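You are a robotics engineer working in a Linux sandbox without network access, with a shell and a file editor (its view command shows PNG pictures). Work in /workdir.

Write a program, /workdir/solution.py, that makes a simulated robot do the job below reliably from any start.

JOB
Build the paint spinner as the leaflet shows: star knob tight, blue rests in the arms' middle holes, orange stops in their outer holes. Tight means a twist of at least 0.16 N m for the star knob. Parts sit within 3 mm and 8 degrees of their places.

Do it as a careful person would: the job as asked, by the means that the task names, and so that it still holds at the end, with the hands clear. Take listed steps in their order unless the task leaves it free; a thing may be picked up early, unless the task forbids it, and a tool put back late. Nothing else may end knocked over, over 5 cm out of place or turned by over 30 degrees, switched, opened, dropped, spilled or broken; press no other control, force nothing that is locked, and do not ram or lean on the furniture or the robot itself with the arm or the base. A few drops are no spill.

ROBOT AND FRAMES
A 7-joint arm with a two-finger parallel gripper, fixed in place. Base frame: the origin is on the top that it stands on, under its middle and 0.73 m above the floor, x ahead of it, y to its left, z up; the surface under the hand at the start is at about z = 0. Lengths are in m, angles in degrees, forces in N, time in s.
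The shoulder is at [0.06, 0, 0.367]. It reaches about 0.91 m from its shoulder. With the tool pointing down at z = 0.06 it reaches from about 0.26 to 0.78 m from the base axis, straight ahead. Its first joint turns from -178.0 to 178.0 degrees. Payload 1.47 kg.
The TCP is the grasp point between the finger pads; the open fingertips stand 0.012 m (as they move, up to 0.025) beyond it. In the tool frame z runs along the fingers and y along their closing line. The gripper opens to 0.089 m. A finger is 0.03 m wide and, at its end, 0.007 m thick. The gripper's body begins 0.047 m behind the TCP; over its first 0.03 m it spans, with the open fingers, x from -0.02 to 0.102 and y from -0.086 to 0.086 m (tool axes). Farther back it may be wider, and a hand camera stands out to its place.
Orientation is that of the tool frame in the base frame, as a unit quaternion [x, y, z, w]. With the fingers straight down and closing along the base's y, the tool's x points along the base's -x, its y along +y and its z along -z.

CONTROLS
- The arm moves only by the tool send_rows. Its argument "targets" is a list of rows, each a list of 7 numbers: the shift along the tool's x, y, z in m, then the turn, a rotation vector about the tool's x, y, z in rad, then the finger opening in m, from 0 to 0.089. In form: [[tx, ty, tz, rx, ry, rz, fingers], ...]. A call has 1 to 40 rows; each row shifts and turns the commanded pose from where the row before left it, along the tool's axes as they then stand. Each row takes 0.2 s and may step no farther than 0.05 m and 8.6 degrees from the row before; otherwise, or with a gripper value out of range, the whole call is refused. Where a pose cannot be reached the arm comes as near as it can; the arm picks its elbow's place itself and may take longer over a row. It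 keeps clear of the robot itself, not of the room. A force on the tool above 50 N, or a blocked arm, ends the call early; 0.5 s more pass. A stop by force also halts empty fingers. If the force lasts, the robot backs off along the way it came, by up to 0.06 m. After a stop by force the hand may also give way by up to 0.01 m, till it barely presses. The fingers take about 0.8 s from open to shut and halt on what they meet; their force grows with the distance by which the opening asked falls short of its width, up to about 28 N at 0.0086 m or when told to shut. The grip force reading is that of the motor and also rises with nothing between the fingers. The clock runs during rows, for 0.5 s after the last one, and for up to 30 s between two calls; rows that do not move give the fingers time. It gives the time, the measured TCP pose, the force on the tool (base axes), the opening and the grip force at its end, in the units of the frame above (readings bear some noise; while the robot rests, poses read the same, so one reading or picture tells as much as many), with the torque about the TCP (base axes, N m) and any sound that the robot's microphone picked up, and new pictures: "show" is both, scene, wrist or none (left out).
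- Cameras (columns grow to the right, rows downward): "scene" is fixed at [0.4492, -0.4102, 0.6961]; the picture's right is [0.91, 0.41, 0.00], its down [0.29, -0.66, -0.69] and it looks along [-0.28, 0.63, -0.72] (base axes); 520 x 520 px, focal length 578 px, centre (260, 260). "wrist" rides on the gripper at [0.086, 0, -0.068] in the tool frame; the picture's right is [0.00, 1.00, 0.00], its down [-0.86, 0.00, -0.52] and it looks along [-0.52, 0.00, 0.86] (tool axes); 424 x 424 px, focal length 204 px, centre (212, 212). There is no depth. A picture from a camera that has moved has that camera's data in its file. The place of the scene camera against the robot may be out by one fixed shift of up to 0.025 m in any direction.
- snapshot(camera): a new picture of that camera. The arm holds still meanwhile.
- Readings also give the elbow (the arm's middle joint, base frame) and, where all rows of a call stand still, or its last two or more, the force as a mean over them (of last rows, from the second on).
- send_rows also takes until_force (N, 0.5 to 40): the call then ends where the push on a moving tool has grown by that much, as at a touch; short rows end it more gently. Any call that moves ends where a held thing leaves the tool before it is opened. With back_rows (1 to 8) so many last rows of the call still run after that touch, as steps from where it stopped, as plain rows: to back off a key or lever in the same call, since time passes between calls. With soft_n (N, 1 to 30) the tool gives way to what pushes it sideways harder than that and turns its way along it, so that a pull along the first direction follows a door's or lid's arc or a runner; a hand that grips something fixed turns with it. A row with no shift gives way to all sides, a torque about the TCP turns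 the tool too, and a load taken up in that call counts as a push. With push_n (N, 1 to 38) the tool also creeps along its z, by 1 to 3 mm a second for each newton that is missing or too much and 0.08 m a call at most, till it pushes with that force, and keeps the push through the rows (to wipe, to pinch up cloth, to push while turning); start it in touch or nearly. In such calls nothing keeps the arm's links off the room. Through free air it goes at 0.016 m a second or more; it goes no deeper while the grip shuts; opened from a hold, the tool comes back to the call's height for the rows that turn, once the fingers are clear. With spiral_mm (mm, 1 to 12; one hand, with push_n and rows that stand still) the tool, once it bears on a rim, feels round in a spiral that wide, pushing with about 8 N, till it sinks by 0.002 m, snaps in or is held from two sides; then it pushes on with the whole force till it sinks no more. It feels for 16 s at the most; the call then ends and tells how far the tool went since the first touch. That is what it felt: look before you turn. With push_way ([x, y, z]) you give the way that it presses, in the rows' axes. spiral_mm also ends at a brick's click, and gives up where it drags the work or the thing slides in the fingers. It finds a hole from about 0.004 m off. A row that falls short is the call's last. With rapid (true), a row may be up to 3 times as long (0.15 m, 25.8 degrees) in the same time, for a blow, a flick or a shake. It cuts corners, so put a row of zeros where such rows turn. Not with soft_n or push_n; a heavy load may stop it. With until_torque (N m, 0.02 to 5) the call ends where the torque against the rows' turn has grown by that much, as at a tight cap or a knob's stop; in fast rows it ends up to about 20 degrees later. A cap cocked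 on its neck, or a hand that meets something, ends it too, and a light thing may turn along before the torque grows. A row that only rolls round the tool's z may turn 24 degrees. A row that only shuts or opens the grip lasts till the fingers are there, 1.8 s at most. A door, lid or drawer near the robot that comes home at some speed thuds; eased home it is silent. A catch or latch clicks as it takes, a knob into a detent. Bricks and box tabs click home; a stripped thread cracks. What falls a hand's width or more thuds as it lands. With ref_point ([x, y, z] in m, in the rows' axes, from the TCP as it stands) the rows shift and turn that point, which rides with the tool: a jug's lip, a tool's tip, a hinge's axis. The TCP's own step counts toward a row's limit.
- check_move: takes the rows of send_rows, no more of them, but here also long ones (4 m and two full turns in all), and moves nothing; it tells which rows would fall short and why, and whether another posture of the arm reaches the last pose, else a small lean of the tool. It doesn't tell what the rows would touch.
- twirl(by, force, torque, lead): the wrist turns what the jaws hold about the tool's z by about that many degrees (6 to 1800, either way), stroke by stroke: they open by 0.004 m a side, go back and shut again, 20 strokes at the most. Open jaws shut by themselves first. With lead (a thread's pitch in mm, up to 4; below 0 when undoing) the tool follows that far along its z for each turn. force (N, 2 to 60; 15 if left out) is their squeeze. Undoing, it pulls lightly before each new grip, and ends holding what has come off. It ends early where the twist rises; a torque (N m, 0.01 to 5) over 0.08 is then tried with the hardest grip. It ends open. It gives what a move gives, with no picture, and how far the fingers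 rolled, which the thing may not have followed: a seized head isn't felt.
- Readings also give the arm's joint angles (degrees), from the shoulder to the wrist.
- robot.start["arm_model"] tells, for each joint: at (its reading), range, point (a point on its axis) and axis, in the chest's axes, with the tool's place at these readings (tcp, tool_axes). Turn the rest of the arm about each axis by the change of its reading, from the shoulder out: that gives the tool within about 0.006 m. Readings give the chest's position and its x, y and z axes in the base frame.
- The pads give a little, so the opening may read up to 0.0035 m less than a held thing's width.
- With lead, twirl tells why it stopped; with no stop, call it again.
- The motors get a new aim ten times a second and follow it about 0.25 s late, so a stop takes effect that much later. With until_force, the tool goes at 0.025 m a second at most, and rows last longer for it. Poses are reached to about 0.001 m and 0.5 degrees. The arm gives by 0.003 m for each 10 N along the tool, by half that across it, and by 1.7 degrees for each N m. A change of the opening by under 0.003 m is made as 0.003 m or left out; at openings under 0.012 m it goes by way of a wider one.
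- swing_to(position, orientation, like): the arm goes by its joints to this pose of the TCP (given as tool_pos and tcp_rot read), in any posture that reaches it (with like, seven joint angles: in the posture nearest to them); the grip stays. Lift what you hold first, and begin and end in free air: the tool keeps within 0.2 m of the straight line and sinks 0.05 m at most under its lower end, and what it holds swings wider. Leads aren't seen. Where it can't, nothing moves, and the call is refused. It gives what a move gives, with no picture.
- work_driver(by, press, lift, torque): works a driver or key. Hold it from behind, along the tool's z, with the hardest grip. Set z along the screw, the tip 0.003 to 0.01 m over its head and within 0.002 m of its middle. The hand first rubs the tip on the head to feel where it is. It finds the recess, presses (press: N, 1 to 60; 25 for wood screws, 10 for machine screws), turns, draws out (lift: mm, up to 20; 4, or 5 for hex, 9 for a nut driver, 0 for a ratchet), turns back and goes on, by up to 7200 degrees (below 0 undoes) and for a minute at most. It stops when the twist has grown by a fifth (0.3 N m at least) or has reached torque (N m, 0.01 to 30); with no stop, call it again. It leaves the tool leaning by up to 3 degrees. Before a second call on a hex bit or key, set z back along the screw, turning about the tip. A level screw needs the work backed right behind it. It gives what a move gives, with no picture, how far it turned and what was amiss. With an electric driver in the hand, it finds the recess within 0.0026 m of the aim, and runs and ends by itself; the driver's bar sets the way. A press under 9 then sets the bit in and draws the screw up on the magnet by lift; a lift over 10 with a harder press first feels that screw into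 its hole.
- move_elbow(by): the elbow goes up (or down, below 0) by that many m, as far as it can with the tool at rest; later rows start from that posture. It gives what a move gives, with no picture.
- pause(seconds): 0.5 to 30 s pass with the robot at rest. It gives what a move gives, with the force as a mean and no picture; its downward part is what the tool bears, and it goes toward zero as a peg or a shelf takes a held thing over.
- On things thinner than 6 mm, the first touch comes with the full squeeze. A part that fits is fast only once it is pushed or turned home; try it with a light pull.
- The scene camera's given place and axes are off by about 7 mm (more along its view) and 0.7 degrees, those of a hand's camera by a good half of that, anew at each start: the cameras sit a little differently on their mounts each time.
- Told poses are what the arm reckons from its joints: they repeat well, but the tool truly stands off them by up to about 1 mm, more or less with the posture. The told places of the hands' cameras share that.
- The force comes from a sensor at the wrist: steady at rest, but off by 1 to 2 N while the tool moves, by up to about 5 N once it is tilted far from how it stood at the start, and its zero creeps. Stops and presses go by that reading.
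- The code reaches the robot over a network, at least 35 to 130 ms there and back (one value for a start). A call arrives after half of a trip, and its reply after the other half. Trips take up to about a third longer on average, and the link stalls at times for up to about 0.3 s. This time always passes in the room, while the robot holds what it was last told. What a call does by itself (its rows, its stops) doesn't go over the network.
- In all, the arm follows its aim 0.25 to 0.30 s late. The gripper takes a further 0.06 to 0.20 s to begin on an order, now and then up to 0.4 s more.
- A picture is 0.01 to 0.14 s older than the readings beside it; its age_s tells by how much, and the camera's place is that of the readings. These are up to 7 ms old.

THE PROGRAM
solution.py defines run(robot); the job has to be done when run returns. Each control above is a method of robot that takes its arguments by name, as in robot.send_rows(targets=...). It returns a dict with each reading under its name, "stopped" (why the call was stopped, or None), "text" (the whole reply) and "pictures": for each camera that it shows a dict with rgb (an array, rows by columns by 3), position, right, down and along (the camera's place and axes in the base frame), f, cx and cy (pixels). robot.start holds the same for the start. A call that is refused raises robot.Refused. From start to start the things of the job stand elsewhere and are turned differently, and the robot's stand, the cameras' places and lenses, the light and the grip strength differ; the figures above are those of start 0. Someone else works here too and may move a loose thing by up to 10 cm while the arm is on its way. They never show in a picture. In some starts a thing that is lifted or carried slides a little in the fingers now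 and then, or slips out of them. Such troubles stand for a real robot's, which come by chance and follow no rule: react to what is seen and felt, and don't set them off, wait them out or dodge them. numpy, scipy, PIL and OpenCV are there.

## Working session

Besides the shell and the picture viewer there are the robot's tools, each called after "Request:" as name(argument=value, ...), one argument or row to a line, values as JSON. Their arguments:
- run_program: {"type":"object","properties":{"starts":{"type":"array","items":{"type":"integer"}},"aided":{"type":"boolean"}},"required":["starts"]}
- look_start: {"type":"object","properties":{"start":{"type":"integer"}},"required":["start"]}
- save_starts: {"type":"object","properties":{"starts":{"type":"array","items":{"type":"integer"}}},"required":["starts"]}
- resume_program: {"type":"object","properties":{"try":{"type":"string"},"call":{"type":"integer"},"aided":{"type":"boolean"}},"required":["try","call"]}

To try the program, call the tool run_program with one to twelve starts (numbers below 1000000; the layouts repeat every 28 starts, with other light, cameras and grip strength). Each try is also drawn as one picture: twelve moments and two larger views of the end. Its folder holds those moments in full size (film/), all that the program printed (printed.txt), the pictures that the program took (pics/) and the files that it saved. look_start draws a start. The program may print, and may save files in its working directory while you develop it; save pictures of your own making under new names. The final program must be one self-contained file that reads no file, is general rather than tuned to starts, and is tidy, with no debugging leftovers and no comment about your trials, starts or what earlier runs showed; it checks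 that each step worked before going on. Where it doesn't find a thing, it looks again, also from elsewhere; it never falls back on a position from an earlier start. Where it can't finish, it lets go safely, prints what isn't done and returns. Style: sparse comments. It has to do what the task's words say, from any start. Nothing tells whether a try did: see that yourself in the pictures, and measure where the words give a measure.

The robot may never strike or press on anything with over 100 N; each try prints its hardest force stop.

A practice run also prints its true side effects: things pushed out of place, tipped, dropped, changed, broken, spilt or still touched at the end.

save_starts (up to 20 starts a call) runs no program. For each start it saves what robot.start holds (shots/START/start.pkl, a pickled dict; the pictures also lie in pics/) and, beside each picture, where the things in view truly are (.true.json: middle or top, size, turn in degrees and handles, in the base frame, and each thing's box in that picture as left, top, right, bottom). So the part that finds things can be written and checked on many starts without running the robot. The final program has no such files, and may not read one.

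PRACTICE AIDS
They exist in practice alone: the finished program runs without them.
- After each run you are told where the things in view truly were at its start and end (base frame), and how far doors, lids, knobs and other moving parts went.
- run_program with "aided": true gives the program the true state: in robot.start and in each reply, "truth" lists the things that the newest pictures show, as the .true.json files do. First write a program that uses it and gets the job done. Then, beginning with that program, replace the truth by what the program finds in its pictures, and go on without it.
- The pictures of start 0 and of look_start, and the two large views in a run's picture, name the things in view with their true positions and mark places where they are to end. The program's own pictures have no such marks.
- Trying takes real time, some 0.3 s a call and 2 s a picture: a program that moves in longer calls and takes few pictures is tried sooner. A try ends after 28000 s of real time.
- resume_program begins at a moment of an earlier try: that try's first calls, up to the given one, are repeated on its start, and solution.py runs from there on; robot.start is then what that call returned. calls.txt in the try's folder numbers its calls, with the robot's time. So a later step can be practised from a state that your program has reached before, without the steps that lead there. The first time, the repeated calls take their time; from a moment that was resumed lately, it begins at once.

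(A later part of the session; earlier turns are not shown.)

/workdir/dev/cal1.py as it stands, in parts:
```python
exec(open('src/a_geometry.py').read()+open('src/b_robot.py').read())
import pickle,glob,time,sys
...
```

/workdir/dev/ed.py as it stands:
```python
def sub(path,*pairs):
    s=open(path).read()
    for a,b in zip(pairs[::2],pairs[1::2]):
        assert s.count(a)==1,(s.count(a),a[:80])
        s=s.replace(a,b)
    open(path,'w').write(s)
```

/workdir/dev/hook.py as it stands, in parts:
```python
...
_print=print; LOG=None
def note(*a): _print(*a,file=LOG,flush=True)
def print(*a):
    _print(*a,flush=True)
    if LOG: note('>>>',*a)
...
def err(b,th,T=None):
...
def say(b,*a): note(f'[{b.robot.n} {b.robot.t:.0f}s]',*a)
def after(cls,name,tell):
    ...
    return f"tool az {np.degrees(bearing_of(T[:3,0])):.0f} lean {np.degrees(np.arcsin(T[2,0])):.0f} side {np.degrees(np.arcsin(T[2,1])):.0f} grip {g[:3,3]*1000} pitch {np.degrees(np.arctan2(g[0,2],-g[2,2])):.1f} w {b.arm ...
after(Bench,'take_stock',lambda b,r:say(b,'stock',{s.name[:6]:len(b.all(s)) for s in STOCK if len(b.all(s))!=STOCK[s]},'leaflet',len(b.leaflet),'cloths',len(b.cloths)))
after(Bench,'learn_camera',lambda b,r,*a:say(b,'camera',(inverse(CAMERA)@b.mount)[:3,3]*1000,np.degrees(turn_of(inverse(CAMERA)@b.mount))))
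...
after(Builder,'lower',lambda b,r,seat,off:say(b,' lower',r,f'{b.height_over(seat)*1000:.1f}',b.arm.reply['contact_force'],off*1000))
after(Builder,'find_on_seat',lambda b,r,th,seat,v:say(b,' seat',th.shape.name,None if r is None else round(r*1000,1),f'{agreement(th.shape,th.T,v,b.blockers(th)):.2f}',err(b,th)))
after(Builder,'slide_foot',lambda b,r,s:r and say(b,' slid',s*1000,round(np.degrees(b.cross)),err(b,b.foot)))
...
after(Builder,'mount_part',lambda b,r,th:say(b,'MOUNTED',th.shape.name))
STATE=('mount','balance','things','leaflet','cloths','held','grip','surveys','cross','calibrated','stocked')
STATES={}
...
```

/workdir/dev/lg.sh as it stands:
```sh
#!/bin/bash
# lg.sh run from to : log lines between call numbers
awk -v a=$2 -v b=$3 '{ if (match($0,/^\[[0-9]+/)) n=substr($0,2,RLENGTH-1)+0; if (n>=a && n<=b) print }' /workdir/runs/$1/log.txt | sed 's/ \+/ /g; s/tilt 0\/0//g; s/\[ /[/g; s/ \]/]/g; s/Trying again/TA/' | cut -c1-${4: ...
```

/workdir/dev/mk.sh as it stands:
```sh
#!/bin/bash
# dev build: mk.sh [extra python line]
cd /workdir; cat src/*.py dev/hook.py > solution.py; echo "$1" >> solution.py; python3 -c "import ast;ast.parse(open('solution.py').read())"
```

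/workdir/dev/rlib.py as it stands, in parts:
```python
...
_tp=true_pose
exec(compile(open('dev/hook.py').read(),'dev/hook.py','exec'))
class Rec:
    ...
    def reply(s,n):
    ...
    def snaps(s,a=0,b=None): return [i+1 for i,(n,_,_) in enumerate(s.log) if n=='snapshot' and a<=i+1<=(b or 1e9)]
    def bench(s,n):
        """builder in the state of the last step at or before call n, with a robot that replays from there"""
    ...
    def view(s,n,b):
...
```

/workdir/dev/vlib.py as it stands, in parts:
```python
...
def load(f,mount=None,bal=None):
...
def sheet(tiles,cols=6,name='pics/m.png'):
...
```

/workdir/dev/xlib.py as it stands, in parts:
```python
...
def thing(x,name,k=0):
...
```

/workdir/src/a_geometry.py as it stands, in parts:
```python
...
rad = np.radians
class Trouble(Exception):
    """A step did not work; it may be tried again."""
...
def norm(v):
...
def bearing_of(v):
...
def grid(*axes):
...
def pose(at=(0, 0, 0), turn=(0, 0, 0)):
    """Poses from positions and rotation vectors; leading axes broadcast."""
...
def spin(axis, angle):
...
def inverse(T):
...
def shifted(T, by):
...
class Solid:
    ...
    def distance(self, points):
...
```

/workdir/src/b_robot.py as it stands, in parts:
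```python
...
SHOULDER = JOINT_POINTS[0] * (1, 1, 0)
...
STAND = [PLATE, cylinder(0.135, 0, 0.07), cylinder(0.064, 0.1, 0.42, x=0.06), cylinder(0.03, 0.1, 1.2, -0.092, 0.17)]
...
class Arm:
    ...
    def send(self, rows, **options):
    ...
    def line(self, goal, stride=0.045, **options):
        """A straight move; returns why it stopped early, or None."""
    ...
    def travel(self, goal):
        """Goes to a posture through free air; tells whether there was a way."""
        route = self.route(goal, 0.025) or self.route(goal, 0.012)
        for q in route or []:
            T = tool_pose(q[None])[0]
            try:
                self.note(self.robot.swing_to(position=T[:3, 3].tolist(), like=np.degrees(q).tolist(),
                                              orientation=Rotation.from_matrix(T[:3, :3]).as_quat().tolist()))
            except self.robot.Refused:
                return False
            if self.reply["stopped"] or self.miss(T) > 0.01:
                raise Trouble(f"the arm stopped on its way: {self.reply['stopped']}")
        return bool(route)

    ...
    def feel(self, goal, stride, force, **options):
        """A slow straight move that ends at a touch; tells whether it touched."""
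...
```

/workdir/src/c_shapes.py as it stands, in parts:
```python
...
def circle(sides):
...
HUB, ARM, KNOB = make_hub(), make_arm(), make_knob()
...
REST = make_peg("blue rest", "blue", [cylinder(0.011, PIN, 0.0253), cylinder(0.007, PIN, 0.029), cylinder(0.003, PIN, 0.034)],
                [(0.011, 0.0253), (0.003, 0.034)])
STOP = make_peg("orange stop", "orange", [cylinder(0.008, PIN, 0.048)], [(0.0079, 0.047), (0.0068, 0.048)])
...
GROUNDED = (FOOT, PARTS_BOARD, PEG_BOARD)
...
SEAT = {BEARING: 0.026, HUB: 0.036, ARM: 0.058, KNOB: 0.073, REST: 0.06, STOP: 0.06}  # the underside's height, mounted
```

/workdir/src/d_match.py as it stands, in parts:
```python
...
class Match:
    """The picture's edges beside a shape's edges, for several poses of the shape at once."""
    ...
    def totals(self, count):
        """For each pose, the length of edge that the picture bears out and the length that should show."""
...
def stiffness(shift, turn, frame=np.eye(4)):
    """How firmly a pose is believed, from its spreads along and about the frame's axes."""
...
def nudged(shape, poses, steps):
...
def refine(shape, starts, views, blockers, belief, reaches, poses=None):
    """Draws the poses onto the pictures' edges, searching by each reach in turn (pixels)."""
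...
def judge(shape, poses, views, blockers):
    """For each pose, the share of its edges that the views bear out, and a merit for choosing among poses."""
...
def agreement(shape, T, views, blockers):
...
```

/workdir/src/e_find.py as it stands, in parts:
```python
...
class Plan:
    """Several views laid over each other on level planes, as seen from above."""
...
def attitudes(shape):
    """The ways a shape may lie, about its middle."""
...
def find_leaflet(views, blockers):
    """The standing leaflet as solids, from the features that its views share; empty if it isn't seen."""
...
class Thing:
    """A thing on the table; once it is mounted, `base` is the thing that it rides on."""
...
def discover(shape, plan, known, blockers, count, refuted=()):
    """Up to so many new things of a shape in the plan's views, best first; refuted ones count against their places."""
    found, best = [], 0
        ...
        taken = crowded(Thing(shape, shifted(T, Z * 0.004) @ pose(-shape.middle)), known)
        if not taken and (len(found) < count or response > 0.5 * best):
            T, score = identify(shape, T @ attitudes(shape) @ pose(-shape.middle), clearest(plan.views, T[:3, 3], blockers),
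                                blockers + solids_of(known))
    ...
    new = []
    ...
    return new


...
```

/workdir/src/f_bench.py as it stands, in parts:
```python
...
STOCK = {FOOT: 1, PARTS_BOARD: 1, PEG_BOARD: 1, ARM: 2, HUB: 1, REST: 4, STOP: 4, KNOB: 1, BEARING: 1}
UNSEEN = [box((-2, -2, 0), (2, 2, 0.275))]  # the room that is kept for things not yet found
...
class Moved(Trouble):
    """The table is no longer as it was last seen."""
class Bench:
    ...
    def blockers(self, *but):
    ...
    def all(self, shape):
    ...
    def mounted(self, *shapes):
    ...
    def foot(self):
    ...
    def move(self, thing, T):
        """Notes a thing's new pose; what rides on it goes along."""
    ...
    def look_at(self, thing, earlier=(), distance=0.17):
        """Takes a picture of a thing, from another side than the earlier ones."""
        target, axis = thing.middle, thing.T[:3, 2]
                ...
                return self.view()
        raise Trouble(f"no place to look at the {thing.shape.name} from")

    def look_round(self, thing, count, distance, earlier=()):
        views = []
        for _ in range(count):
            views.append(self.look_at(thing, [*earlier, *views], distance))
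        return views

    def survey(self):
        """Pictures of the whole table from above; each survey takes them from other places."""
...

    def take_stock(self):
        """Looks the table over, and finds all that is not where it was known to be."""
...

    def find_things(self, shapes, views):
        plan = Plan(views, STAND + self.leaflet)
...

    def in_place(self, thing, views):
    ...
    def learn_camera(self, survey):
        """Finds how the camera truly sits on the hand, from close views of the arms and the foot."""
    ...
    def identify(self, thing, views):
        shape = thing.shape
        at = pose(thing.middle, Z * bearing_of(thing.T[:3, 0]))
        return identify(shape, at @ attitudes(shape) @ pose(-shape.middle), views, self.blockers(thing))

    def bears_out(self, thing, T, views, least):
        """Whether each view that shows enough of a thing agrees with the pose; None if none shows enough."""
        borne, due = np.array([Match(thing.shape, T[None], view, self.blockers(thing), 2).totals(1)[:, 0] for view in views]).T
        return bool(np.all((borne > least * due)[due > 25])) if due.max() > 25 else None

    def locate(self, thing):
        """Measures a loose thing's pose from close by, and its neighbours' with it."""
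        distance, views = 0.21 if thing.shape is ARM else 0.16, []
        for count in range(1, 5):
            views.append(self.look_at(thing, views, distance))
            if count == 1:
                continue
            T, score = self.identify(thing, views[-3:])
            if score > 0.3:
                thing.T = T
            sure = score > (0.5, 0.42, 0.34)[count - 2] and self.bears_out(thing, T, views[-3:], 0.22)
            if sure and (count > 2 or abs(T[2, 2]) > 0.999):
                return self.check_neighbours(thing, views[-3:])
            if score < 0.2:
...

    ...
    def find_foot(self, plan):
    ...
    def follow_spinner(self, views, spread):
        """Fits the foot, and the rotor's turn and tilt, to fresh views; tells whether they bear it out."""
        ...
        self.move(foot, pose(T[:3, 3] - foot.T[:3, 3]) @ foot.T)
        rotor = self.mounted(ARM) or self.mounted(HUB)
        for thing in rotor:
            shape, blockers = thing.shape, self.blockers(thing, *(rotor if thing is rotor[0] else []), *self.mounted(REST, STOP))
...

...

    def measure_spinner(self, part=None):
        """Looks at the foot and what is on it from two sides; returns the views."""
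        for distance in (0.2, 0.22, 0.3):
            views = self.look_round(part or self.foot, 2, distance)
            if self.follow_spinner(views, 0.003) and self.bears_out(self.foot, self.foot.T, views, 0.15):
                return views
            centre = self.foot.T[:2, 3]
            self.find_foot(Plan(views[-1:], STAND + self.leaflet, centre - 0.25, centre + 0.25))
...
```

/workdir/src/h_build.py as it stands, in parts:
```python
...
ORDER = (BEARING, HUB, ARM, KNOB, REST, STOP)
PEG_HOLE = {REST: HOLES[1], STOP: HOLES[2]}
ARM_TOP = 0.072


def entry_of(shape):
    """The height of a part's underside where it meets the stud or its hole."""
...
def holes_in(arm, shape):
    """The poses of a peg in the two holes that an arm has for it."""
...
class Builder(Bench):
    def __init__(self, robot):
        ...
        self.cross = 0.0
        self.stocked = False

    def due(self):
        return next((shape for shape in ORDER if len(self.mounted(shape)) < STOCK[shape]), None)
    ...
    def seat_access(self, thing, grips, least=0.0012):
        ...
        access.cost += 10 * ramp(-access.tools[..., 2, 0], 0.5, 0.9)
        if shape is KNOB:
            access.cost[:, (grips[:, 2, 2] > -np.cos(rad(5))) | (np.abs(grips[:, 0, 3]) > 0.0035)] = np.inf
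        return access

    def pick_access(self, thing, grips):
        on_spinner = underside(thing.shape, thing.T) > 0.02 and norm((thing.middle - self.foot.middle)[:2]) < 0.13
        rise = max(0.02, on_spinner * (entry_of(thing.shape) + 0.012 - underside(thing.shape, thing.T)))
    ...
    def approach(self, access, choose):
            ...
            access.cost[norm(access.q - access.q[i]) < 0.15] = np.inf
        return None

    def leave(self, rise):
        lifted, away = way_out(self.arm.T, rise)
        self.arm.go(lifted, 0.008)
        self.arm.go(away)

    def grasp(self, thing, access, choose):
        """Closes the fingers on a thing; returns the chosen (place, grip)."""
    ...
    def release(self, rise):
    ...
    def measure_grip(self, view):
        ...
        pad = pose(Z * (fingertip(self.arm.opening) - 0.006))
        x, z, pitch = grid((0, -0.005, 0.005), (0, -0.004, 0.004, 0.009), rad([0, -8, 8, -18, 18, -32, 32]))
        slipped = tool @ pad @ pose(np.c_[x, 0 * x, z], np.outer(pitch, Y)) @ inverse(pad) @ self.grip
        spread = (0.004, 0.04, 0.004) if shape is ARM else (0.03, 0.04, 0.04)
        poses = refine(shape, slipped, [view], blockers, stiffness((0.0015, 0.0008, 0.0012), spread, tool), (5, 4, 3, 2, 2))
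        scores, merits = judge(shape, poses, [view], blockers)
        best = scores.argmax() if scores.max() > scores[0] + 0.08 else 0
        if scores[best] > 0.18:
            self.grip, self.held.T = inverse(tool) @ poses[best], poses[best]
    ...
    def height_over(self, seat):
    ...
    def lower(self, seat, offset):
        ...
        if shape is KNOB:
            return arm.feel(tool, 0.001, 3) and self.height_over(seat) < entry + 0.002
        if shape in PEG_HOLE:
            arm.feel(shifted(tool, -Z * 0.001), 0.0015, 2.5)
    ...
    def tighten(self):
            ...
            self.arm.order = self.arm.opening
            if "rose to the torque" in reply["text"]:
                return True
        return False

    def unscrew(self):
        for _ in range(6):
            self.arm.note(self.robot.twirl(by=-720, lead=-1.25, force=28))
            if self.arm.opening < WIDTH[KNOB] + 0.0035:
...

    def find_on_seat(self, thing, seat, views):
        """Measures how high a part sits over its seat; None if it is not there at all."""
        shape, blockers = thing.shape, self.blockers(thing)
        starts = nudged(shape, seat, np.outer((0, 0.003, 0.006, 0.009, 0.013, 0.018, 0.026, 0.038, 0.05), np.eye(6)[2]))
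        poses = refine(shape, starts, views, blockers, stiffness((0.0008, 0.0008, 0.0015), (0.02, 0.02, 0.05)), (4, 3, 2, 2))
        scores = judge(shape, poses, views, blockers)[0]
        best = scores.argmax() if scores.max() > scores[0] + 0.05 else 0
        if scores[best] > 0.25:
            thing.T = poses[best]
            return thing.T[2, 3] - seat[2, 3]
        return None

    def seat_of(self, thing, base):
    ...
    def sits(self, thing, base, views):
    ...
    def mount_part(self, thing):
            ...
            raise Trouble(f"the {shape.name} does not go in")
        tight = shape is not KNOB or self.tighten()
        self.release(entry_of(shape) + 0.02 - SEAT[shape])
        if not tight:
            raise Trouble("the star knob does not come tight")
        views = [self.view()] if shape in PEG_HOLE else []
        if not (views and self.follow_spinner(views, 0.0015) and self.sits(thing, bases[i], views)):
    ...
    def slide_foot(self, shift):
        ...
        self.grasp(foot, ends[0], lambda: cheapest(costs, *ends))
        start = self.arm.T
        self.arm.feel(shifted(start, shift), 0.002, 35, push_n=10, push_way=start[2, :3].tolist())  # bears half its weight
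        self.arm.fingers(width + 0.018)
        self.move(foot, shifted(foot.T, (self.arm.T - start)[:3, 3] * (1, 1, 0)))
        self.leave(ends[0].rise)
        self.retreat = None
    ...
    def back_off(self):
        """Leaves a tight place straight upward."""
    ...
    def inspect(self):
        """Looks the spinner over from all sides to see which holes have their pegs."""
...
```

View /workdir/pics/m.png

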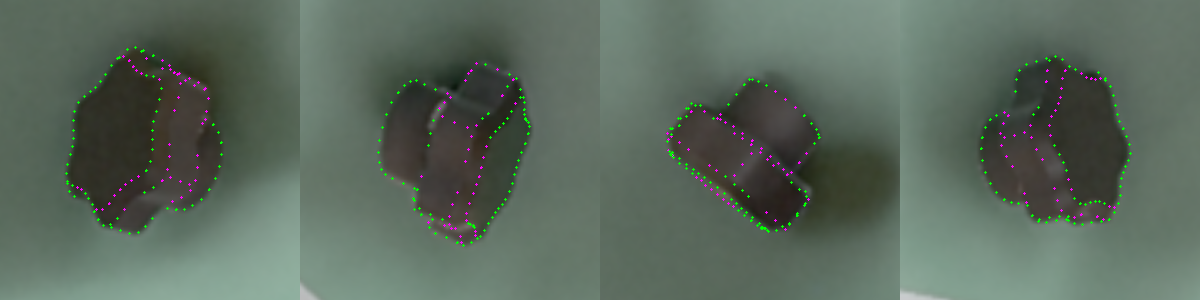

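```bash
cd /workdir; f(){ grep -B$2 -A$3 ">>> Trying again: $4" runs/$1/log.txt | sed 's/ \+/ /g; s/tilt 0\/0//g; s/|err.*//' | cut -c1-150; echo; }; f 021_start1 4 12 "the arm fell"; f 021_start1 7 8 "no way"; f 021_start14 8 6 "no way"; f 021_start13 8 12 "the star"; dev/lg.sh 021_start23 285 310 130
```

```text
[343 651s] identify blue rest 2 0.65 err [-0.1 -0.8 0.3]  true [383. 126. 17.]
[348 658s] confirm err [-0.5 -1.2 -0. ]  true [383. 126. 17.]
[356 668s] grasp blue rest tool az -48 lean -0 side -0 grip [-5.2 0. 40.6] pitch 0.0 w 0.022
 stop 358 send_rows stopped in row 2: the held thing left the tool; th [0.1, 0.4, 0.5] [0.386, 0.1207, 0.1006]
>>> Trying again: the arm fell short: stopped in row 2: the held thing left the tool; the commanded pose is now the measured one
[374 687s] spinner 7 True err [-0.6 0.2 0.8] 
[374 687s] stock {} leaflet 3 cloths 7
[378 701s] spinner 2 True err [-0.8 -0.4 -0.3] 
[382 708s] spinner 4 True err [-0.9 -0.5 0.4] 
[382 708s] seat blue rest -0.2 0.64 err [-1.2 -0.7 0. ]  true [173. 253. 77.]
[382 708s] seat blue rest 0.3 0.56 err [-0.8 -0.1 0. ]  true [320. 190. 77.]
[382 708s] seat blue rest None 0.01 err [-105.1 -42.4 0.1] tilt 1/0 true [320. 190. 77.]
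[382 708s] seat blue rest 0.6 0.68 err [-1.1 0.2 0. ] tilt 1/0 true [279. 295. 77.]
[382 708s] seat orange stop None 0.00 err [-260.9 241. 50.3]  true [406. 23. 34.]
[382 708s] seat orange stop None 0.01 err [-91.5 120.8 49.7]  true [439. 57. 34.]
[382 708s] seat orange stop None 0.02 err [-168.8 132. 50.2] tilt 1/0 true [372. -12. 34.]
[382 708s] seat orange stop None 0.02 err [-149.2 265.3 49.3] tilt 1/0 true [439. 57. 34.]

[572 948s] spinner 2 True err [-0.4 -0.6 0.1] 
[576 955s] in hand 0.52 err [ 0.3 -1. -0.6] tilt 0/1 tool az 66 lean 15 side -1 grip [-5.6 0.4 47.6] pitch 14.8 w 0.016
[576 955s] spinner 1 False err [-0.6 -1.9 -0. ] 
[581 961s] spinner 2 True err [-0.7 -0.5 -0.1] 
[585 968s] in hand 0.52 err [ 0.2 -0.1 -0.7] tilt 0/1 tool az 66 lean 15 side -1 grip [-5.4 0.3 47.6] pitch 14.8 w 0.016
[585 968s] spinner 1 False err [-0.5 -1.6 0. ] 
[590 975s] spinner 2 True err [-0.9 -0.9 -0. ] 
>>> Trying again: no way to bring the orange stop to its seat
[599 991s] put down tool az 90 lean 15 side -1 grip [-5.4 0.3 47.6] pitch 14.8 w 0.0244
[603 996s] identify orange stop 2 0.72 err [-0.1 -0.1 -1. ]  true [ 78. 420. 32.]
[607 1000s] confirm err [ 0.5 -0.3 -0.9]  true [ 78. 420. 32.]
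[615 1010s] grasp orange stop tool az 81 lean 15 side 0 grip [-7.7 -0. 48.1] pitch 15.0 w 0.0156
[621 1017s] in hand 0.43 err [ 0.9 -0.2 0.1]  tool az 66 lean 15 side 0 grip [-7.4 0.1 48.2] pitch 15.6 w 0.0156
[621 1017s] spinner 1 False err [-0.4 -1.8 0. ] 
[626 1024s] spinner 2 True err [-0.6 -0.8 0. ] 
[630 1030s] in hand 0.48 err [-0.1 -0.2 0.2] tilt 1/1 tool az 66 lean 15 side -0 grip [-7.2 0.2 48.3] pitch 15.9 w 0.0156

[215 336s] spinner 2 True err [0. 0.6 0.8] 
[215 336s] seat arm 0.1 0.64 err [0.6 0.4 0.8] tilt 180/0 yaw 89.3 true [256. 213. 65.]
[215 336s] MOUNTED arm
[219 342s] identify star knob 2 0.51 err [-0.5 0.3 1.6]  true [134. 398. 20.]
[223 346s] confirm err [-0.4 -0.2 1.9]  true [134. 398. 20.]
[227 353s] grasp star knob tool az 76 lean -0 side 0 grip [ 0.2 0. 35.3] pitch -0.0 w 0.035
[233 359s] in hand 0.22 err [3.2 3.3 5.8] tilt 4/0 tool az 43 lean -0 side 0 grip [ 4.1 0.1 30.7] pitch 3.9 w 0.035
[233 359s] spinner 1 True err [-0. -0.2 0.7] 
>>> Trying again: no way to bring the star knob to its seat
[241 372s] put down tool az 58 lean 4 side -0 grip [ 4.1 0.1 30.7] pitch 3.9 w 0.0429
[245 376s] identify star knob 2 0.59 err [-0.1 0.8 1.4]  true [ 98. 416. 20.]
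[249 381s] confirm err [0.2 0.7 1.6]  true [ 98. 416. 20.]
[255 389s] grasp star knob tool az 74 lean -0 side -0 grip [ 0.5 -0. 35.3] pitch 0.0 w 0.0334
[261 395s] in hand 0.24 err [0.8 0.4 0.6] tilt 2/1 tool az 43 lean 0 side -0 grip [ 0.2 0. 36.1] pitch 1.8 w 0.0334
[261 395s] spinner 1 True err [-0. -0.1 0.8] 

[236 349s] identify star knob 3 0.58 err [-0.8 0.1 0.3] tilt 91/90 true [429. 225. 17.]
[240 357s] confirm err [-0.5 0.7 0. ] tilt 91/90 true [429. 225. 17.]
[248 367s] grasp star knob tool az 47 lean 14 side -0 grip [-22. -0. 12.7] pitch 105.0 w 0.0337
[251 369s] in hand 0.43 err [ 0.8 -0.4 -0.9] tilt 93/90 tool az 47 lean 14 side -0 grip [-22.3 0.2 12.5] pitch 107.3 w 0.0337
[259 383s] put down tool az 46 lean 7 side -1 grip [-22.3 0.2 12.5] pitch 107.3 w 0.0416
[263 389s] identify star knob 2 0.28 err [ 0.1 -0.5 -6.1] tilt 26/66 true [312. 193. 23.]
[265 392s] identify star knob 3 0.27 err [6.7 6.8 4.2] tilt 114/66 true [312. 193. 23.]
[267 396s] identify star knob 3 0.26 err [6.9 6.6 4.6] tilt 114/66 true [312. 193. 23.]
>>> Trying again: the star knob is not where it was
[283 413s] spinner 8 True err [0.6 0.2 0.5] 
[283 413s] stock {} leaflet 3 cloths 6
[287 426s] identify star knob 2 0.52 err [-0.6 -0.2 -0.8] tilt 66/66 true [312. 193. 23.]
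[289 430s] identify star knob 3 0.56 err [-0.5 -0.2 -0.5] tilt 66/66 true [312. 193. 23.]
[293 437s] confirm err [-0.5 -0. -0.2] tilt 66/66 true [312. 193. 23.]
[301 448s] grasp star knob tool az 44 lean -36 side 0 grip [-8.4 0. 31.6] pitch 30.0 w 0.0337
[304 451s] in hand 0.24 err [ 0.3 -1.4 0.8] tilt 66/66 tool az 44 lean -36 side 0 grip [-9.3 0.5 31.9] pitch 29.7 w 0.0337
[313 467s] put down tool az 63 lean 29 side 0 grip [-9.3 0.5 31.9] pitch 29.7 w 0.0416
[317 472s] identify star knob 2 0.59 err [-0.3 0.1 0.4]  true [320. 201. 20.]
[321 476s] confirm err [-0.2 -0. 0.4]  true [320. 201. 20.]
[327 485s] grasp star knob tool az 33 lean 0 side 0 grip [-0.2 -0. 35.3] pitch -0.0 w 0.0337
[333 491s] in hand 0.34 err [ 0. -0.2 -0.1] tilt 3/0 tool az -0 lean 0 side -0 grip [ 0.7 0. 35.2] pitch -2.8 w 0.0337

[285 902s] grasp star knob tool az 43 lean -0 side 0 grip [0.1 -0. 34.7] pitch 0.0 w 0.0348
 twirl [0.3104, 0.2252, 0.1118] 0.0512 stops so far: 2, the hardest at 50 N; fingers rolled: -720.0; strokes: 6
 twirl [0.3105, 0.2251, 0.1152] 0.0517 stops so far: 2, the hardest at 50 N; fingers rolled: -720.0; strokes: 6
 stop 288 twirl it has come off its thread and is still held [-0.4, 0.1, -1.0] [0.3102, 0.2254, 0.1212]
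 twirl [0.3102, 0.2254, 0.1212] 0.0348 stops so far: 2, the hardest at 50 N; fingers rolled: -520.0; strokes: 4; stopped: it has c
[295 1082s] in hand 0.59 err [0.2 0.2 0.5] tilt 1/0 tool az 35 lean -0 side 0 grip [0.4 0.2 34.9] pitch -0.9 w 0.0348
[295 1082s] spinner 1 True err [0.3 -0.3 0.5] |err [0.4 -0.1 0.5] tilt 180/0 yaw 90.0|err [0.5 -0.4 0.4]  yaw -0.1
[297 1086s] lower True 8.0 [-0.1, 0.3, -0.3] [0. -0. 0.]
 twirl [0.3102, 0.2249, 0.1133] 0.0512 stops so far: 2, the hardest at 50 N; fingers rolled: 720.0; strokes: 6
 twirl [0.3104, 0.2253, 0.1107] 0.0512 stops so far: 2, the hardest at 50 N; fingers rolled: 720.0; strokes: 6
 stop 300 twirl the twist at the wrist rose to the torque asked fo [-0.5, 0.4, -0.8] [0.3102, 0.2253, 0.1077]
 twirl [0.3102, 0.2253, 0.1077] 0.0512 stops so far: 2, the hardest at 50 N; fingers rolled: 691.0; strokes: 7; stopped: the twist
[307 1260s] spinner 2 True err [-0.4 -0.3 0.7] |err [-0.4 -0.1 1.] tilt 180/0 yaw 89.9|err [-0.4 -0.2 0.3]  yaw -0.3
[307 1260s] seat star knob 0.4 0.56 err [-0.3 -0.1 1.2]  true [310. 225. 85.]
[307 1260s] MOUNTED star knob
```

```bash
cd /workdir; export OMP_NUM_THREADS=1 OPENBLAS_NUM_THREADS=1; cat > dev/t28.py <<'EOF'
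exec(open('dev/rlib.py').read())
r=Rec('021_start1'); b=r.bench(600); tiles=[]
for n in (576,621,630):
    v=r.view(n,b); items=[(t.shape,t.T) for t in [b.foot]+b.mounted(ARM)]
    for t in [b.foot]+b.mounted(ARM):
        bl=b.blockers(t); print(n,t.shape.name,Match(t.shape,t.T[None],v,bl,2).totals(1)[:,0])
    im=cv2.resize(np.uint8(np.clip(v.fine/255,0,1)**.6*255),None,fx=1.4,fy=1.4)
    for t in [b.foot]+b.mounted(ARM):
        m=Match(t.shape,t.T[None],v,b.blockers(t),2)
        for p,q in zip((m.uv+.5)*1.4-.5,m.support*np.exp(-(m.offset/1.2)**2)): cv2.circle(im,(int(p[0]*8),int(p[1]*8)),10,(0,255,0) if q>0.3 else (255,0,255),-1,shift=3)
    tiles.append(im)
sheet(tiles[:2],2)
EOF
python3 dev/t28.py; dev/lg.sh 021_start1 560 577;  dev/lg.sh 021_start1 630 645
```

```text
576 foot [ 89.5 173.5]
576 arm [ 3.5 28.4]
576 arm [ 61.3 184.8]
621 foot [ 89.5 167.4]
621 arm [ 4.5 21.1]
621 arm [ 56.7 183.9]
630 foot [ 95.6 165. ]
630 arm [ 2.1 18.8]
630 arm [ 68.8 179.8]
[563 936s] spinner 2 True err [-0.2 -0.2 -0.1] |err [-0.1 -0.1 -0.3] tilt 180/0 yaw -89.8|err [-0.5 -0.4 -0.3]  yaw 0.1
[567 941s] in hand 0.51 err [0.7 -0.1 -0.5] tilt 1/1 tool az 66 lean 15 side -0 grip [-5.8 0.3 47.6] pitch 14.9 w 0.016
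[567 941s] spinner 1 False err [-0.2 -1.8 0.] |err [-0. -1.7 -0.2] tilt 180/0 yaw -89.8|err [-0.4 -2. -0.2]  yaw 0.1
[572 948s] spinner 2 True err [-0.4 -0.6 0.1] |err [-0.4 -0.3 -0.2] tilt 180/0 yaw -89.8|err [-0.5 -0.8 0.]  yaw 0.3
[576 955s] in hand 0.52 err [0.3 -1. -0.6] tilt 0/1 tool az 66 lean 15 side -1 grip [-5.6 0.4 47.6] pitch 14.8 w 0.016
[576 955s] spinner 1 False err [-0.6 -1.9 -0.] |err [-0.6 -1.6 -0.4] tilt 180/0 yaw -89.8|err [-0.6 -2.1 -0.1]  yaw 0.3
[630 1030s] in hand 0.48 err [-0.1 -0.2 0.2] tilt 1/1 tool az 66 lean 15 side -0 grip [-7.2 0.2 48.3] pitch 15.9 w 0.0156
[630 1030s] spinner 1 True err [-0.8 -1.9 0.] |err [-0.6 -1.4 -0.2] tilt 180/0 yaw -89.8|err [-0.8 -1.4 -0.] tilt 1/0 yaw -0.0
[636 1039s] lower True 1.0 [0.8, 0.5, 0.1] [0. -0. 0.]
[640 1043s] spinner 1 True err [-0.8 -1.1 -0.1] |err [-0.7 0.2 -0.4] tilt 179/0 yaw -89.6|err [-0.7 -0. -0.1] tilt 1/0 yaw 0.3
[640 1043s] seat orange stop 0.8 0.62 err [-0.6 -0.6 -1.1]  true [291. 321. 84.]
[640 1043s] MOUNTED orange stop
[644 1049s] spinner 2 True err [-0.6 -0.3 -0.1] |err [-0.6 -0.5 -0.4] tilt 180/180 yaw 0.4|err [-0.5 0.2 -0.4] tilt 1/0 yaw 0.5
```

View /workdir/pics/m.png

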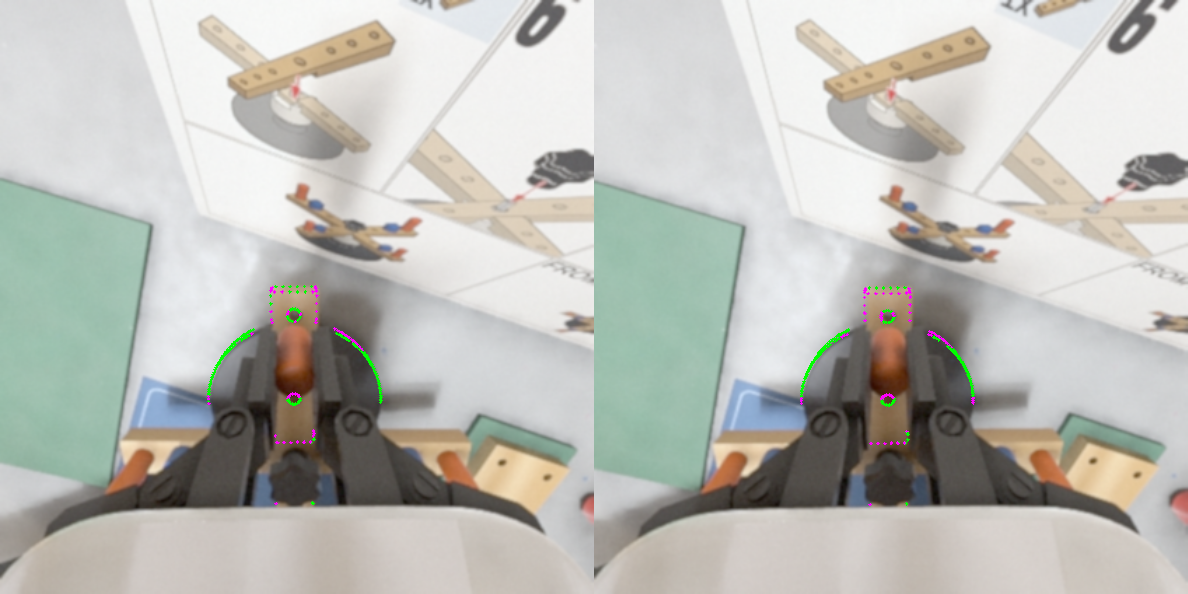

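```bash
cd /workdir; export OMP_NUM_THREADS=1 OPENBLAS_NUM_THREADS=1; grep -c REFUSED runs/021*/log.txt; python3 - <<'EOF'
exec(open('dev/ed.py').read())
s=open('src/f_bench.py').read()
a=s.index('        rotor = self.mounted(ARM) or self.mounted(HUB)\n'); b=s.index('    def measure_spinner')
s=s[:a]+'''        rotor = sorted(self.mounted(ARM) or self.mounted(HUB), key=lambda thing: -self.showing(thing, thing.T, views)[1].sum())
        return all([self.follow_rotor(thing, views, thing is rotor[0]) for thing in rotor][:1])

    def follow_rotor(self, thing, views, leads):
        """Fits the hub or an arm on the spindle; the one that leads takes the whole rotor along."""
        shape, belief = thing.shape, stiffness(0.0006, (0.025, 0.025, 0.1))
        start = shifted(thing.T, self.foot.T[:3, 3] + Z * SEAT[shape] + shape.middle - thing.middle)
        poses = refine(shape, start[None], views, self.blockers(thing), belief, (6, 4, 3, 2, 2))
        scores, merits = judge(shape, poses, views, self.blockers(thing))
        if leads and scores[0] < (0.45 if shape is ARM else 1):
            blockers = self.blockers(thing, *self.mounted(ARM, REST, STOP))
            starts = nudged(shape, start, np.outer(rad(np.arange(-45, 46, 3 if shape is ARM else 10)), np.eye(6)[5]))
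            turned = refine(shape, starts, views, blockers, belief, (6, 4, 3, 2, 2))
            turned_scores, turned_merits = judge(shape, turned, views, blockers)
            if turned_scores[turned_merits.argmax()] > scores[0] + 0.04:
                poses, scores = turned[[turned_merits.argmax()]], turned_scores[[turned_merits.argmax()]]
        if scores[0] < 0.25:
            return self.bears_out(thing, start, views, 0.25) is not False
        moving = self.mounted(HUB)[0] if leads else thing
        self.move(moving, poses[0] @ inverse(thing.T) @ moving.T)
        return True

'''+s[b:]
open('src/f_bench.py','w').write(s)
sub('src/f_bench.py',
"        scores, merits = judge(shape, poses, views, self.blockers(thing))\n","        scores = judge(shape, poses, views, self.blockers(thing))[0]\n",
'''        shape = thing.shape
        at = pose(thing.middle, Z * bearing_of(thing.T[:3, 0]))
        return identify(shape, at @ attitudes(shape) @ pose(-shape.middle), views, self.blockers(thing))

    def bears_out(self, thing, T, views, least):
        """Whether each view that shows enough of a thing agrees with the pose; None if none shows enough."""
        borne, due = np.array([Match(thing.shape, T[None], view, self.blockers(thing), 2).totals(1)[:, 0] for view in views]).T
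''','''        """The best pose and its agreement, searched round the place where a thing is thought to be."""
        shape, found = thing.shape, []
        for offset in np.r_[[0 * Z], np.eye(3), -np.eye(3)] * 0.008:
            at = pose(thing.middle + offset, Z * bearing_of(thing.T[:3, 0]))
            found.append(identify(shape, at @ attitudes(shape) @ pose(-shape.middle), views, self.blockers(thing)))
            if found[-1][1] > 0.45:
                break
        return max(found, key=lambda entry: entry[1])

    def showing(self, thing, T, views):
        """For each view, the length of a thing's edges that it bears out, and the length that should show."""
        return np.array([Match(thing.shape, T[None], view, self.blockers(thing), 2).totals(1)[:, 0] for view in views]).T

    def bears_out(self, thing, T, views, least):
        """Whether each view that shows enough of a thing agrees with the pose; None if none shows enough."""
        borne, due = self.showing(thing, T, views)
''',
'''        """Takes a picture of a thing, from another side than the earlier ones."""''',
'''        """A view of a thing from another side than the earlier ones; None if there is no place to look from."""''',
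'''        raise Trouble(f"no place to look at the {thing.shape.name} from")

    def look_round(self, thing, count, distance, earlier=()):
        views = []
        for _ in range(count):
            views.append(self.look_at(thing, [*earlier, *views], distance))
        return views
''','''        return None

    def look_round(self, thing, count, distance, earlier=()):
        views = []
        for _ in range(count):
            views += filter(None, [self.look_at(thing, [*earlier, *views], distance)])
        return views
''',
'''            for _ in range(count):
                views.append(self.look_at(thing, views[-2:], 0.2))
            T, score = self.identify(thing, views[-count:])
            thing.T = T if score > 0.35 else thing.T
''','''            own = self.look_round(thing, count, 0.2, views[-1:])
            T, score = self.identify(thing, own) if own else (None, 0)
            thing.T, views = T if score > 0.35 else thing.T, views + own
''',
'''        distance, views = 0.21 if thing.shape is ARM else 0.16, []
        for count in range(1, 5):
            views.append(self.look_at(thing, views, distance))
            if count == 1:
                continue
            T, score = self.identify(thing, views[-3:])
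            if score > 0.3:
                thing.T = T
            sure = score > (0.5, 0.42, 0.34)[count - 2] and self.bears_out(thing, T, views[-3:], 0.22)
            if sure and (count > 2 or abs(T[2, 2]) > 0.999):
''','''        distance = 0.21 if thing.shape is ARM else 0.16
        views = self.look_round(thing, 1, distance)
        for enough in (0.5, 0.42, 0.34) if views else ():
            views += self.look_round(thing, 1, distance, views)
            T, score = self.identify(thing, views[-3:])
            if score > 0.3:
                thing.T = T
            if score > enough and self.bears_out(thing, T, views[-3:], 0.22) and (len(views) > 2 or abs(T[2, 2]) > 0.999):
''',
'''            views = self.look_round(part or self.foot, 2, distance)
            if self.follow_spinner''','''            views = self.look_round(part or self.foot, 2, distance)
            if not views:
                continue
            if self.follow_spinner''')
sub('src/e_find.py',
'''        if not taken and (len(found) < count or response > 0.5 * best):''',
'''        in_reach = norm(T[:3, 3] - SHOULDER) < 0.87 and STAND[1].distance(T[:3, 3]) > 0.01
        if in_reach and not taken and (len(found) < count or response > 0.5 * best):''')
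sub('src/b_robot.py',
'''        for q in route or []:
''','''        legs = zip([self.q] + route, route) if route else []
        for q in [q for a, b in legs for q in np.linspace(a, b, int(abs(b - a)[0] / rad(100)) + 2)[1:]]:
''')
sub('src/h_build.py',
'''        x, z, pitch = grid((0, -0.005, 0.005), (0, -0.004, 0.004, 0.009), rad([0, -8, 8, -18, 18, -32, 32]))
        slipped = tool @ pad @ pose(np.c_[x, 0 * x, z], np.outer(pitch, Y)) @ inverse(pad) @ self.grip
''','''        turns = rad([0, 15, 30, 45] if shape is KNOB else [0])
        x, z, pitch, turn = grid((0, -0.005, 0.005), (0, -0.004, 0.004, 0.009), rad([0, -8, 8, -18, 18, -32, 32]), turns)
        slipped = tool @ pad @ pose(np.c_[x, 0 * x, z], np.outer(pitch, Y)) @ inverse(pad) @ self.grip @ spin(Z, turn)
''',
'''        scores, merits = judge(shape, poses, [view], blockers)
        best = scores.argmax() if scores.max() > scores[0] + 0.08 else 0
''','''        scores = judge(shape, poses, [view], blockers)[0]
        best = np.argmax(scores - 0.08 * np.any([x, z, pitch], 0))
''',
'''            return arm.feel(tool, 0.001, 3) and self.height_over(seat) < entry + 0.002
''','''            if arm.feel(tool, 0.001, 3) and entry - 0.003 < self.height_over(seat) < entry + 0.002:
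                arm.send([[0, 0, 0, 0, 0, 0, arm.order]] * 5, push_n=8, spiral_mm=3, push_way=(-arm.T[2, :3]).tolist())
            return 0.003 < self.height_over(seat) < entry - 0.003
''',
'''            if "rose to the torque" in reply["text"]:
                return True
''','''            if reply["stopped"]:
                return "rose to the torque" in reply["stopped"]
''',
'''    def find_on_seat(self, thing, seat, views):
        """Measures how high a part sits over its seat; None if it is not there at all."""
        shape, blockers = thing.shape, self.blockers(thing)
        starts = nudged(shape, seat, np.outer((0, 0.003, 0.006, 0.009, 0.013, 0.018, 0.026, 0.038, 0.05), np.eye(6)[2]))
        poses = refine(shape, starts, views, blockers, stiffness((0.0008, 0.0008, 0.0015), (0.02, 0.02, 0.05)), (4, 3, 2, 2))
        scores = judge(shape, poses, views, blockers)[0]
        best = scores.argmax() if scores.max() > scores[0] + 0.05 else 0
        if scores[best] > 0.25:
''','''    def find_on_seat(self, thing, seat, views):
        """Measures how high a part sits over its seat, however it is turned; None if it is not there at all."""
        shape, blockers = thing.shape, self.blockers(thing)
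        turns = rad({ARM: np.arange(0, 180, 6), HUB: np.arange(0, 90, 15), KNOB: np.arange(0, 60, 12)}.get(shape, [0]))
        rises = np.arange(0, entry_of(shape) - SEAT[shape] + 0.003, 0.0045 if shape is ARM else 0.003)
        rise, turn = grid(rises, turns)
        starts = nudged(shape, seat, np.outer(rise, np.eye(6)[2]) + np.outer(turn, np.eye(6)[5]))
        poses = refine(shape, starts, views, blockers, stiffness((0.0008, 0.0008, 0.0015), (0.02, 0.02, 0.1)), (4, 3, 2, 2))
        scores, merits = judge(shape, poses, views, blockers)
        best = np.argmax(np.where(merits > merits.max() - 40, scores - 0.05 * (rise > 0), -1))
        if scores[best] > 0.28:
''',
'''        start = self.arm.T
        self.arm.feel(shifted(start, shift), 0.002, 35, push_n=10, push_way=start[2, :3].tolist())  # bears half its weight
''','''        start = self.arm.T
        bearing_weight = {"push_n": 13, "push_way": start[2, :3].tolist()}
        self.arm.send([[0, 0, 0, 0, 0, 0, 0]] * 4, **bearing_weight)
        self.arm.feel(shifted(self.arm.T, shift), 0.002, 35, **bearing_weight)
''')
EOF
sed -n '/def seat_of/,/def mount_part/p;/def inspect/,/def build/p' src/h_build.py
```

```text
runs/021_start1/log.txt:0
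runs/021_start13/log.txt:1
runs/021_start14/log.txt:2
runs/021_start16/log.txt:0
runs/021_start2/log.txt:144
runs/021_start23/log.txt:0
    def seat_of(self, thing, base):
        """Where a part that was let go over its base belongs, as the base now stands."""
        shape = thing.shape
        if shape in PEG_HOLE:
            return min(holes_in(base, shape), key=lambda T: norm(T[:3, 3] - thing.middle))
        T = levelled(shape, thing.T)
        return shifted(T, self.foot.T[:3, 3] + Z * SEAT[shape] + shape.middle - carry(T, shape.middle[None])[0])

    def sits(self, thing, base, views):
        height = self.find_on_seat(thing, self.seat_of(thing, base), views)
        return height is not None and abs(height) < 0.0022

    def mount_part(self, thing):
    def inspect(self):
        """Looks the spinner over from all sides to see which holes have their pegs."""
        views = self.measure_spinner()
        views += self.look_round(self.foot, 2, 0.24, views)
        self.follow_spinner(views, 0.0015)
        for shape, arm in itertools.product(PEG_HOLE, self.mounted(ARM)):
            for T in holes_in(arm, shape):
                peg = Thing(shape, T)
                there = [thing for thing in self.all(shape) if norm(thing.middle - peg.middle) < 0.012]
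                self.things = [thing for thing in self.things if thing not in there]
                if self.sits(peg, arm, views):
                    peg.base, there = arm, [peg]
                elif self.bears_out(peg, T, views, 0.25) is not None:
                    there = [thing for thing in there if not thing.base]
                self.things += there

    def step(self):
        """Does the next thing that is due; tells whether the job is done."""
        if not self.surveys:
            self.arm.line(shifted(self.arm.T, Z * max(0, 0.37 - self.arm.T[2, 3])))
        if not self.stocked:
            self.take_stock()
            if self.mounted(KNOB):
                self.inspect()
            self.stocked = True
        shape = self.due()
        if shape is None:
            self.inspect()
            return self.due() is None
        if shape is not KNOB:
            self.make_room()
        thing = self.next_part(shape)
        thing.tries += 1
        self.mount_part(thing)
        return False

    def build(self):
```

```bash
cd /workdir; export OMP_NUM_THREADS=1 OPENBLAS_NUM_THREADS=1; python3 - <<'EOF'
exec(open('dev/ed.py').read())
s=open('src/f_bench.py').read()
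a=s.index('    def take_stock'); b=s.index('    def find_things')
s=s[:a]+'''    def learn_room(self, views):
        """Finds the leaflet and the large things, and with them how the camera sits."""
        while self.leaflet is UNSEEN:
            self.leaflet = find_leaflet(views, STAND) or (UNSEEN if self.surveys % 3 else [])
            views += self.survey() if self.leaflet is UNSEEN else []
        self.things = []
        self.find_things((*GROUNDED, ARM), views)
        self.learn_camera(views)

    def forget_moved(self, views):
        self.find_foot(Plan(views, STAND + self.leaflet))
        self.things = [thing for thing in self.things if thing.base or thing is self.foot or self.in_place(thing, views)]

'''+s[b:]
open('src/f_bench.py','w').write(s)
s=open('src/h_build.py').read()
a=s.index('    def inspect'); b=s.index('        shape = self.due()\n        if shape is None')
s=s[:a]+'''    def inspect(self):
        """Looks the spinner over from all sides to see what is on it."""
        views = self.measure_spinner()
        views += self.look_round(self.foot, 2, 0.24, views)
        self.follow_spinner(views, 0.0015)
        if self.mounted(KNOB):
            self.count_pegs(views)
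        else:
            self.check_spindle(views)

    def count_pegs(self, views):
        for shape, arm in itertools.product(PEG_HOLE, self.mounted(ARM)):
            for T in holes_in(arm, shape):
                peg = Thing(shape, T)
                there = [thing for thing in self.all(shape) if norm(thing.middle - peg.middle) < 0.012]
                self.things = [thing for thing in self.things if thing not in there]
                if self.sits(peg, arm, views):
                    peg.base, there = arm, [peg]
                elif self.bears_out(peg, T, views, 0.25) is not None:
                    there = [thing for thing in there if not thing.base]
                self.things += there

    def check_spindle(self, views):
        """Sees whether the part that is due has got onto the spindle, and whether it sits."""
        shape = self.due()
        seats, bases, _ = self.seats(shape)
        part = Thing(shape, seats[0])
        self.things = [thing for thing in self.things
                       if thing.base or thing.shape is not shape or norm((thing.middle - part.middle)[:2]) > 0.012]
        turns = {HUB: range(0, 90, 15), ARM: range(-60, 61, 6) if self.mounted(ARM) else range(0, 180, 6)}.get(shape, [0])
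        height = self.find_on_seat(part, part.T, views, turns)
        if height is not None:
            part.base = bases[0] if abs(height) < SEATED and (shape is not KNOB or self.tight) else None
            self.things.append(part)

    def take_stock(self):
        """Looks the table over, and finds all that is not where it was known to be."""
        if not self.surveys:
            self.arm.line(shifted(self.arm.T, Z * max(0, 0.37 - self.arm.T[2, 3])))
        views = self.survey()
        if self.calibrated:
            self.forget_moved(views)
            self.inspect()
        else:
            self.learn_room(views)
        self.find_things(STOCK, views)
        self.stocked = True

    def step(self):
        """Does the next thing that is due; tells whether the job is done."""
        if not self.stocked:
            self.take_stock()
'''+s[b:]
open('src/h_build.py','w').write(s)
sub('src/h_build.py',
'''    def find_on_seat(self, thing, seat, views):
        """Measures how high a part sits over its seat, however it is turned; None if it is not there at all."""
''','''    def find_on_seat(self, thing, seat, views, turns=(0,)):
        """Measures how high a part sits over its seat; None if it is not there at all."""
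''',
'''        turns = rad({ARM: np.arange(0, 180, 6), HUB: np.arange(0, 90, 15), KNOB: np.arange(0, 60, 12)}.get(shape, [0]))
''','',
"rise, turn = grid(rises, turns)","rise, turn = grid(rises, rad(range(0, 60, 12) if shape is KNOB else turns))",
"return height is not None and abs(height) < 0.0022","return height is not None and abs(height) < SEATED",
"ARM_TOP = 0.072\n","ARM_TOP, SEATED = 0.072, 0.0022\n",
"        self.stocked = False\n\n    def due","        self.stocked = self.tight = False\n\n    def due",
'''        tight = shape is not KNOB or self.tighten()
        self.release(entry_of(shape) + 0.02 - SEAT[shape])
        if not tight:
            raise Trouble("the star knob does not come tight")
''','''        if shape is KNOB:
            self.tight = self.tighten()
        self.release(entry_of(shape) + 0.02 - SEAT[shape])
        if shape is KNOB and not self.tight:
            raise Moved("the star knob does not come tight")
''',
'''    def unscrew(self):
''','''    def unscrew(self):
        self.tight = False
''')
sub('dev/hook.py',"after(Bench,'take_stock'","after(Builder,'take_stock'","lambda b,r,th,seat,v:say(b,' seat',th.shape.name,None if r is None else round(r*1000,1),f'{agreement(th.shape,th.T,v,b.blockers(th)):.2f}',err(b,th))",
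"lambda b,r,th,seat,v,*a:(r is not None or th in b.things) and say(b,' seat',th.shape.name,None if r is None else round(r*1000,1),f'{agreement(th.shape,th.T,v,b.blockers(th)):.2f}',err(b,th))",
"'calibrated','stocked')","'calibrated','stocked','tight')",
"def note(*a): _print(*a,file=LOG,flush=True)","def note(*a): QUIET or _print(*a,file=LOG,flush=True)\nQUIET=False")
EOF
cat > dev/t29.py <<'EOF'
exec(open('dev/rlib.py').read()); QUIET=True
for name in sys.argv[1:]:
    r=Rec(name); out=[]
    for k in sorted(r.states):
        b=r.bench(k)
        if not b.things or len(b.mounted())>5 or (out and b.mounted(REST)): continue
        ns=r.snaps(k-6,k)[-2:]
        if not b.mounted(): ns=r.snaps(k,k+60)[:2]
        if len(ns)<2: continue
        vs=[r.view(n,b) for n in ns]
        def test(b):
            sh=b.due(); best=[]
            global judge
            j=judge
            def spy(*a): o=j(*a); best.append(o[0].max()); return o
            judge=spy; n=len(b.mounted()); t0=time.time(); b.check_spindle(vs); judge=j
            return f"{sh.name[:3]}{best[-1]*100:.0f}{'+' if len(b.mounted())>n else ''}"
        o=''
        if not b.mounted(KNOB): o=test(b)
        b=r.bench(k); b.tight=True
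        if b.mounted():
            last=max(b.mounted(),key=lambda t:(ORDER.index(t.shape),t.T[2,2]<0)); b.things.remove(last); o=f'({test(b)}) '+o
        out.append(o)
    print(name,' '.join(out),flush=True)
EOF
(python3 dev/t29.py 021_start1 021_start2 021_start13 016_start0 & python3 dev/t29.py 021_start14 021_start16 021_start23; wait) 2>&1 | cut -c1-250
```

```text
Traceback (most recent call last):
  File "/workdir/dev/t29.py", line 24, in <module>
    print(name,' '.join(out),flush=True)
    ~~~~~^^^^^^^^^^^^^^^^^^^^^^^^^^^^^^^
TypeError: print() got an unexpected keyword argument 'flush'
Traceback (most recent call last):
  File "/workdir/dev/t29.py", line 24, in <module>
    print(name,' '.join(out),flush=True)
    ~~~~~^^^^^^^^^^^^^^^^^^^^^^^^^^^^^^^
TypeError: print() got an unexpected keyword argument 'flush'
```

```bash
cd /workdir; export OMP_NUM_THREADS=1 OPENBLAS_NUM_THREADS=1; sed -i 's/^def print(\*a):/def print(*a,**k):/' dev/hook.py; (python3 dev/t29.py 021_start1 021_start2 021_start13 016_start0 & python3 dev/t29.py 021_start14 021_start16 021_start23; wait) 2>&1 | cut -c1-200
```

```text
021_start1 (bea63+) hub16 (hub50+) arm3 (arm64+) arm7 (arm56+) sta12 (sta50+) 
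021_start14 (bea70+) hub15 (hub58+) arm3 (arm68+) arm6 (arm64+) sta12 (sta56+) 
021_start16 (bea56+) hub15 (hub57+) arm2 (arm74+) arm6 (arm75+) sta16 (arm78+) sta0 (arm60+) sta0
021_start2 (bea62+) hub17 (hub53+) arm4 (arm75+) arm8 (arm76+) sta15 (arm77+) sta55 (arm0) sta0 (arm52+) sta65 (arm0) sta0 (arm0) sta0 (arm0) sta0
021_start23 bea7 (bea52+) hub16 (hub60+) arm3 (arm74+) arm7 (arm74+) sta14 (sta57+) 
021_start13 (bea64+) hub18 (hub64+) arm3 (arm78+) arm6 (arm66+) arm11 (arm76+) sta18 (arm0) sta0 (sta64+) 
016_start0 (bea66+) hub15 (hub53+) arm3 (arm70+) arm7 (arm70+) sta12 (sta54+) 
```

```bash
cd /workdir; grep MOUNTED runs/021_start23/log.txt | head -5; cat > dev/tweak_knob.py <<'EOF'
RESUME=('021_start23',203)
_lower=Builder.lower
def lower(b,seat,off):
    for d in ((0.0012,0,0),(0,-0.002,0),(0.002,0.002,0)):
        r=_lower(b,seat,off+d); note(b.arm.reply['text'].split('chest axes')[1][50:400].replace('\n',';')); 
        if d[1]>0: return r
        b.back_off()
Builder.lower=lower
Builder.tighten=lambda b:(_ for _ in ()).throw(KeyboardInterrupt)
EOF
dev/mk.sh "$(cat dev/tweak_knob.py)"; python3 -c "
import pickle;print(sorted(pickle.load(open('runs/021_start23/rec.pkl','rb'))['states']))"
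```

```text
[97 175s] MOUNTED bearing
[129 228s] MOUNTED hub
[167 283s] MOUNTED arm
[199 328s] MOUNTED arm
[307 1260s] MOUNTED star knob
[0, 51, 97, 129, 167, 199, 236, 273, 307, 335, 367, 395, 446, 477, 506, 551, 607]
```

```bash
cd /workdir; sed -i 's/,203)/,199)/' dev/tweak_knob.py; dev/mk.sh "$(cat dev/tweak_knob.py)"
```

```text
(no output)
```

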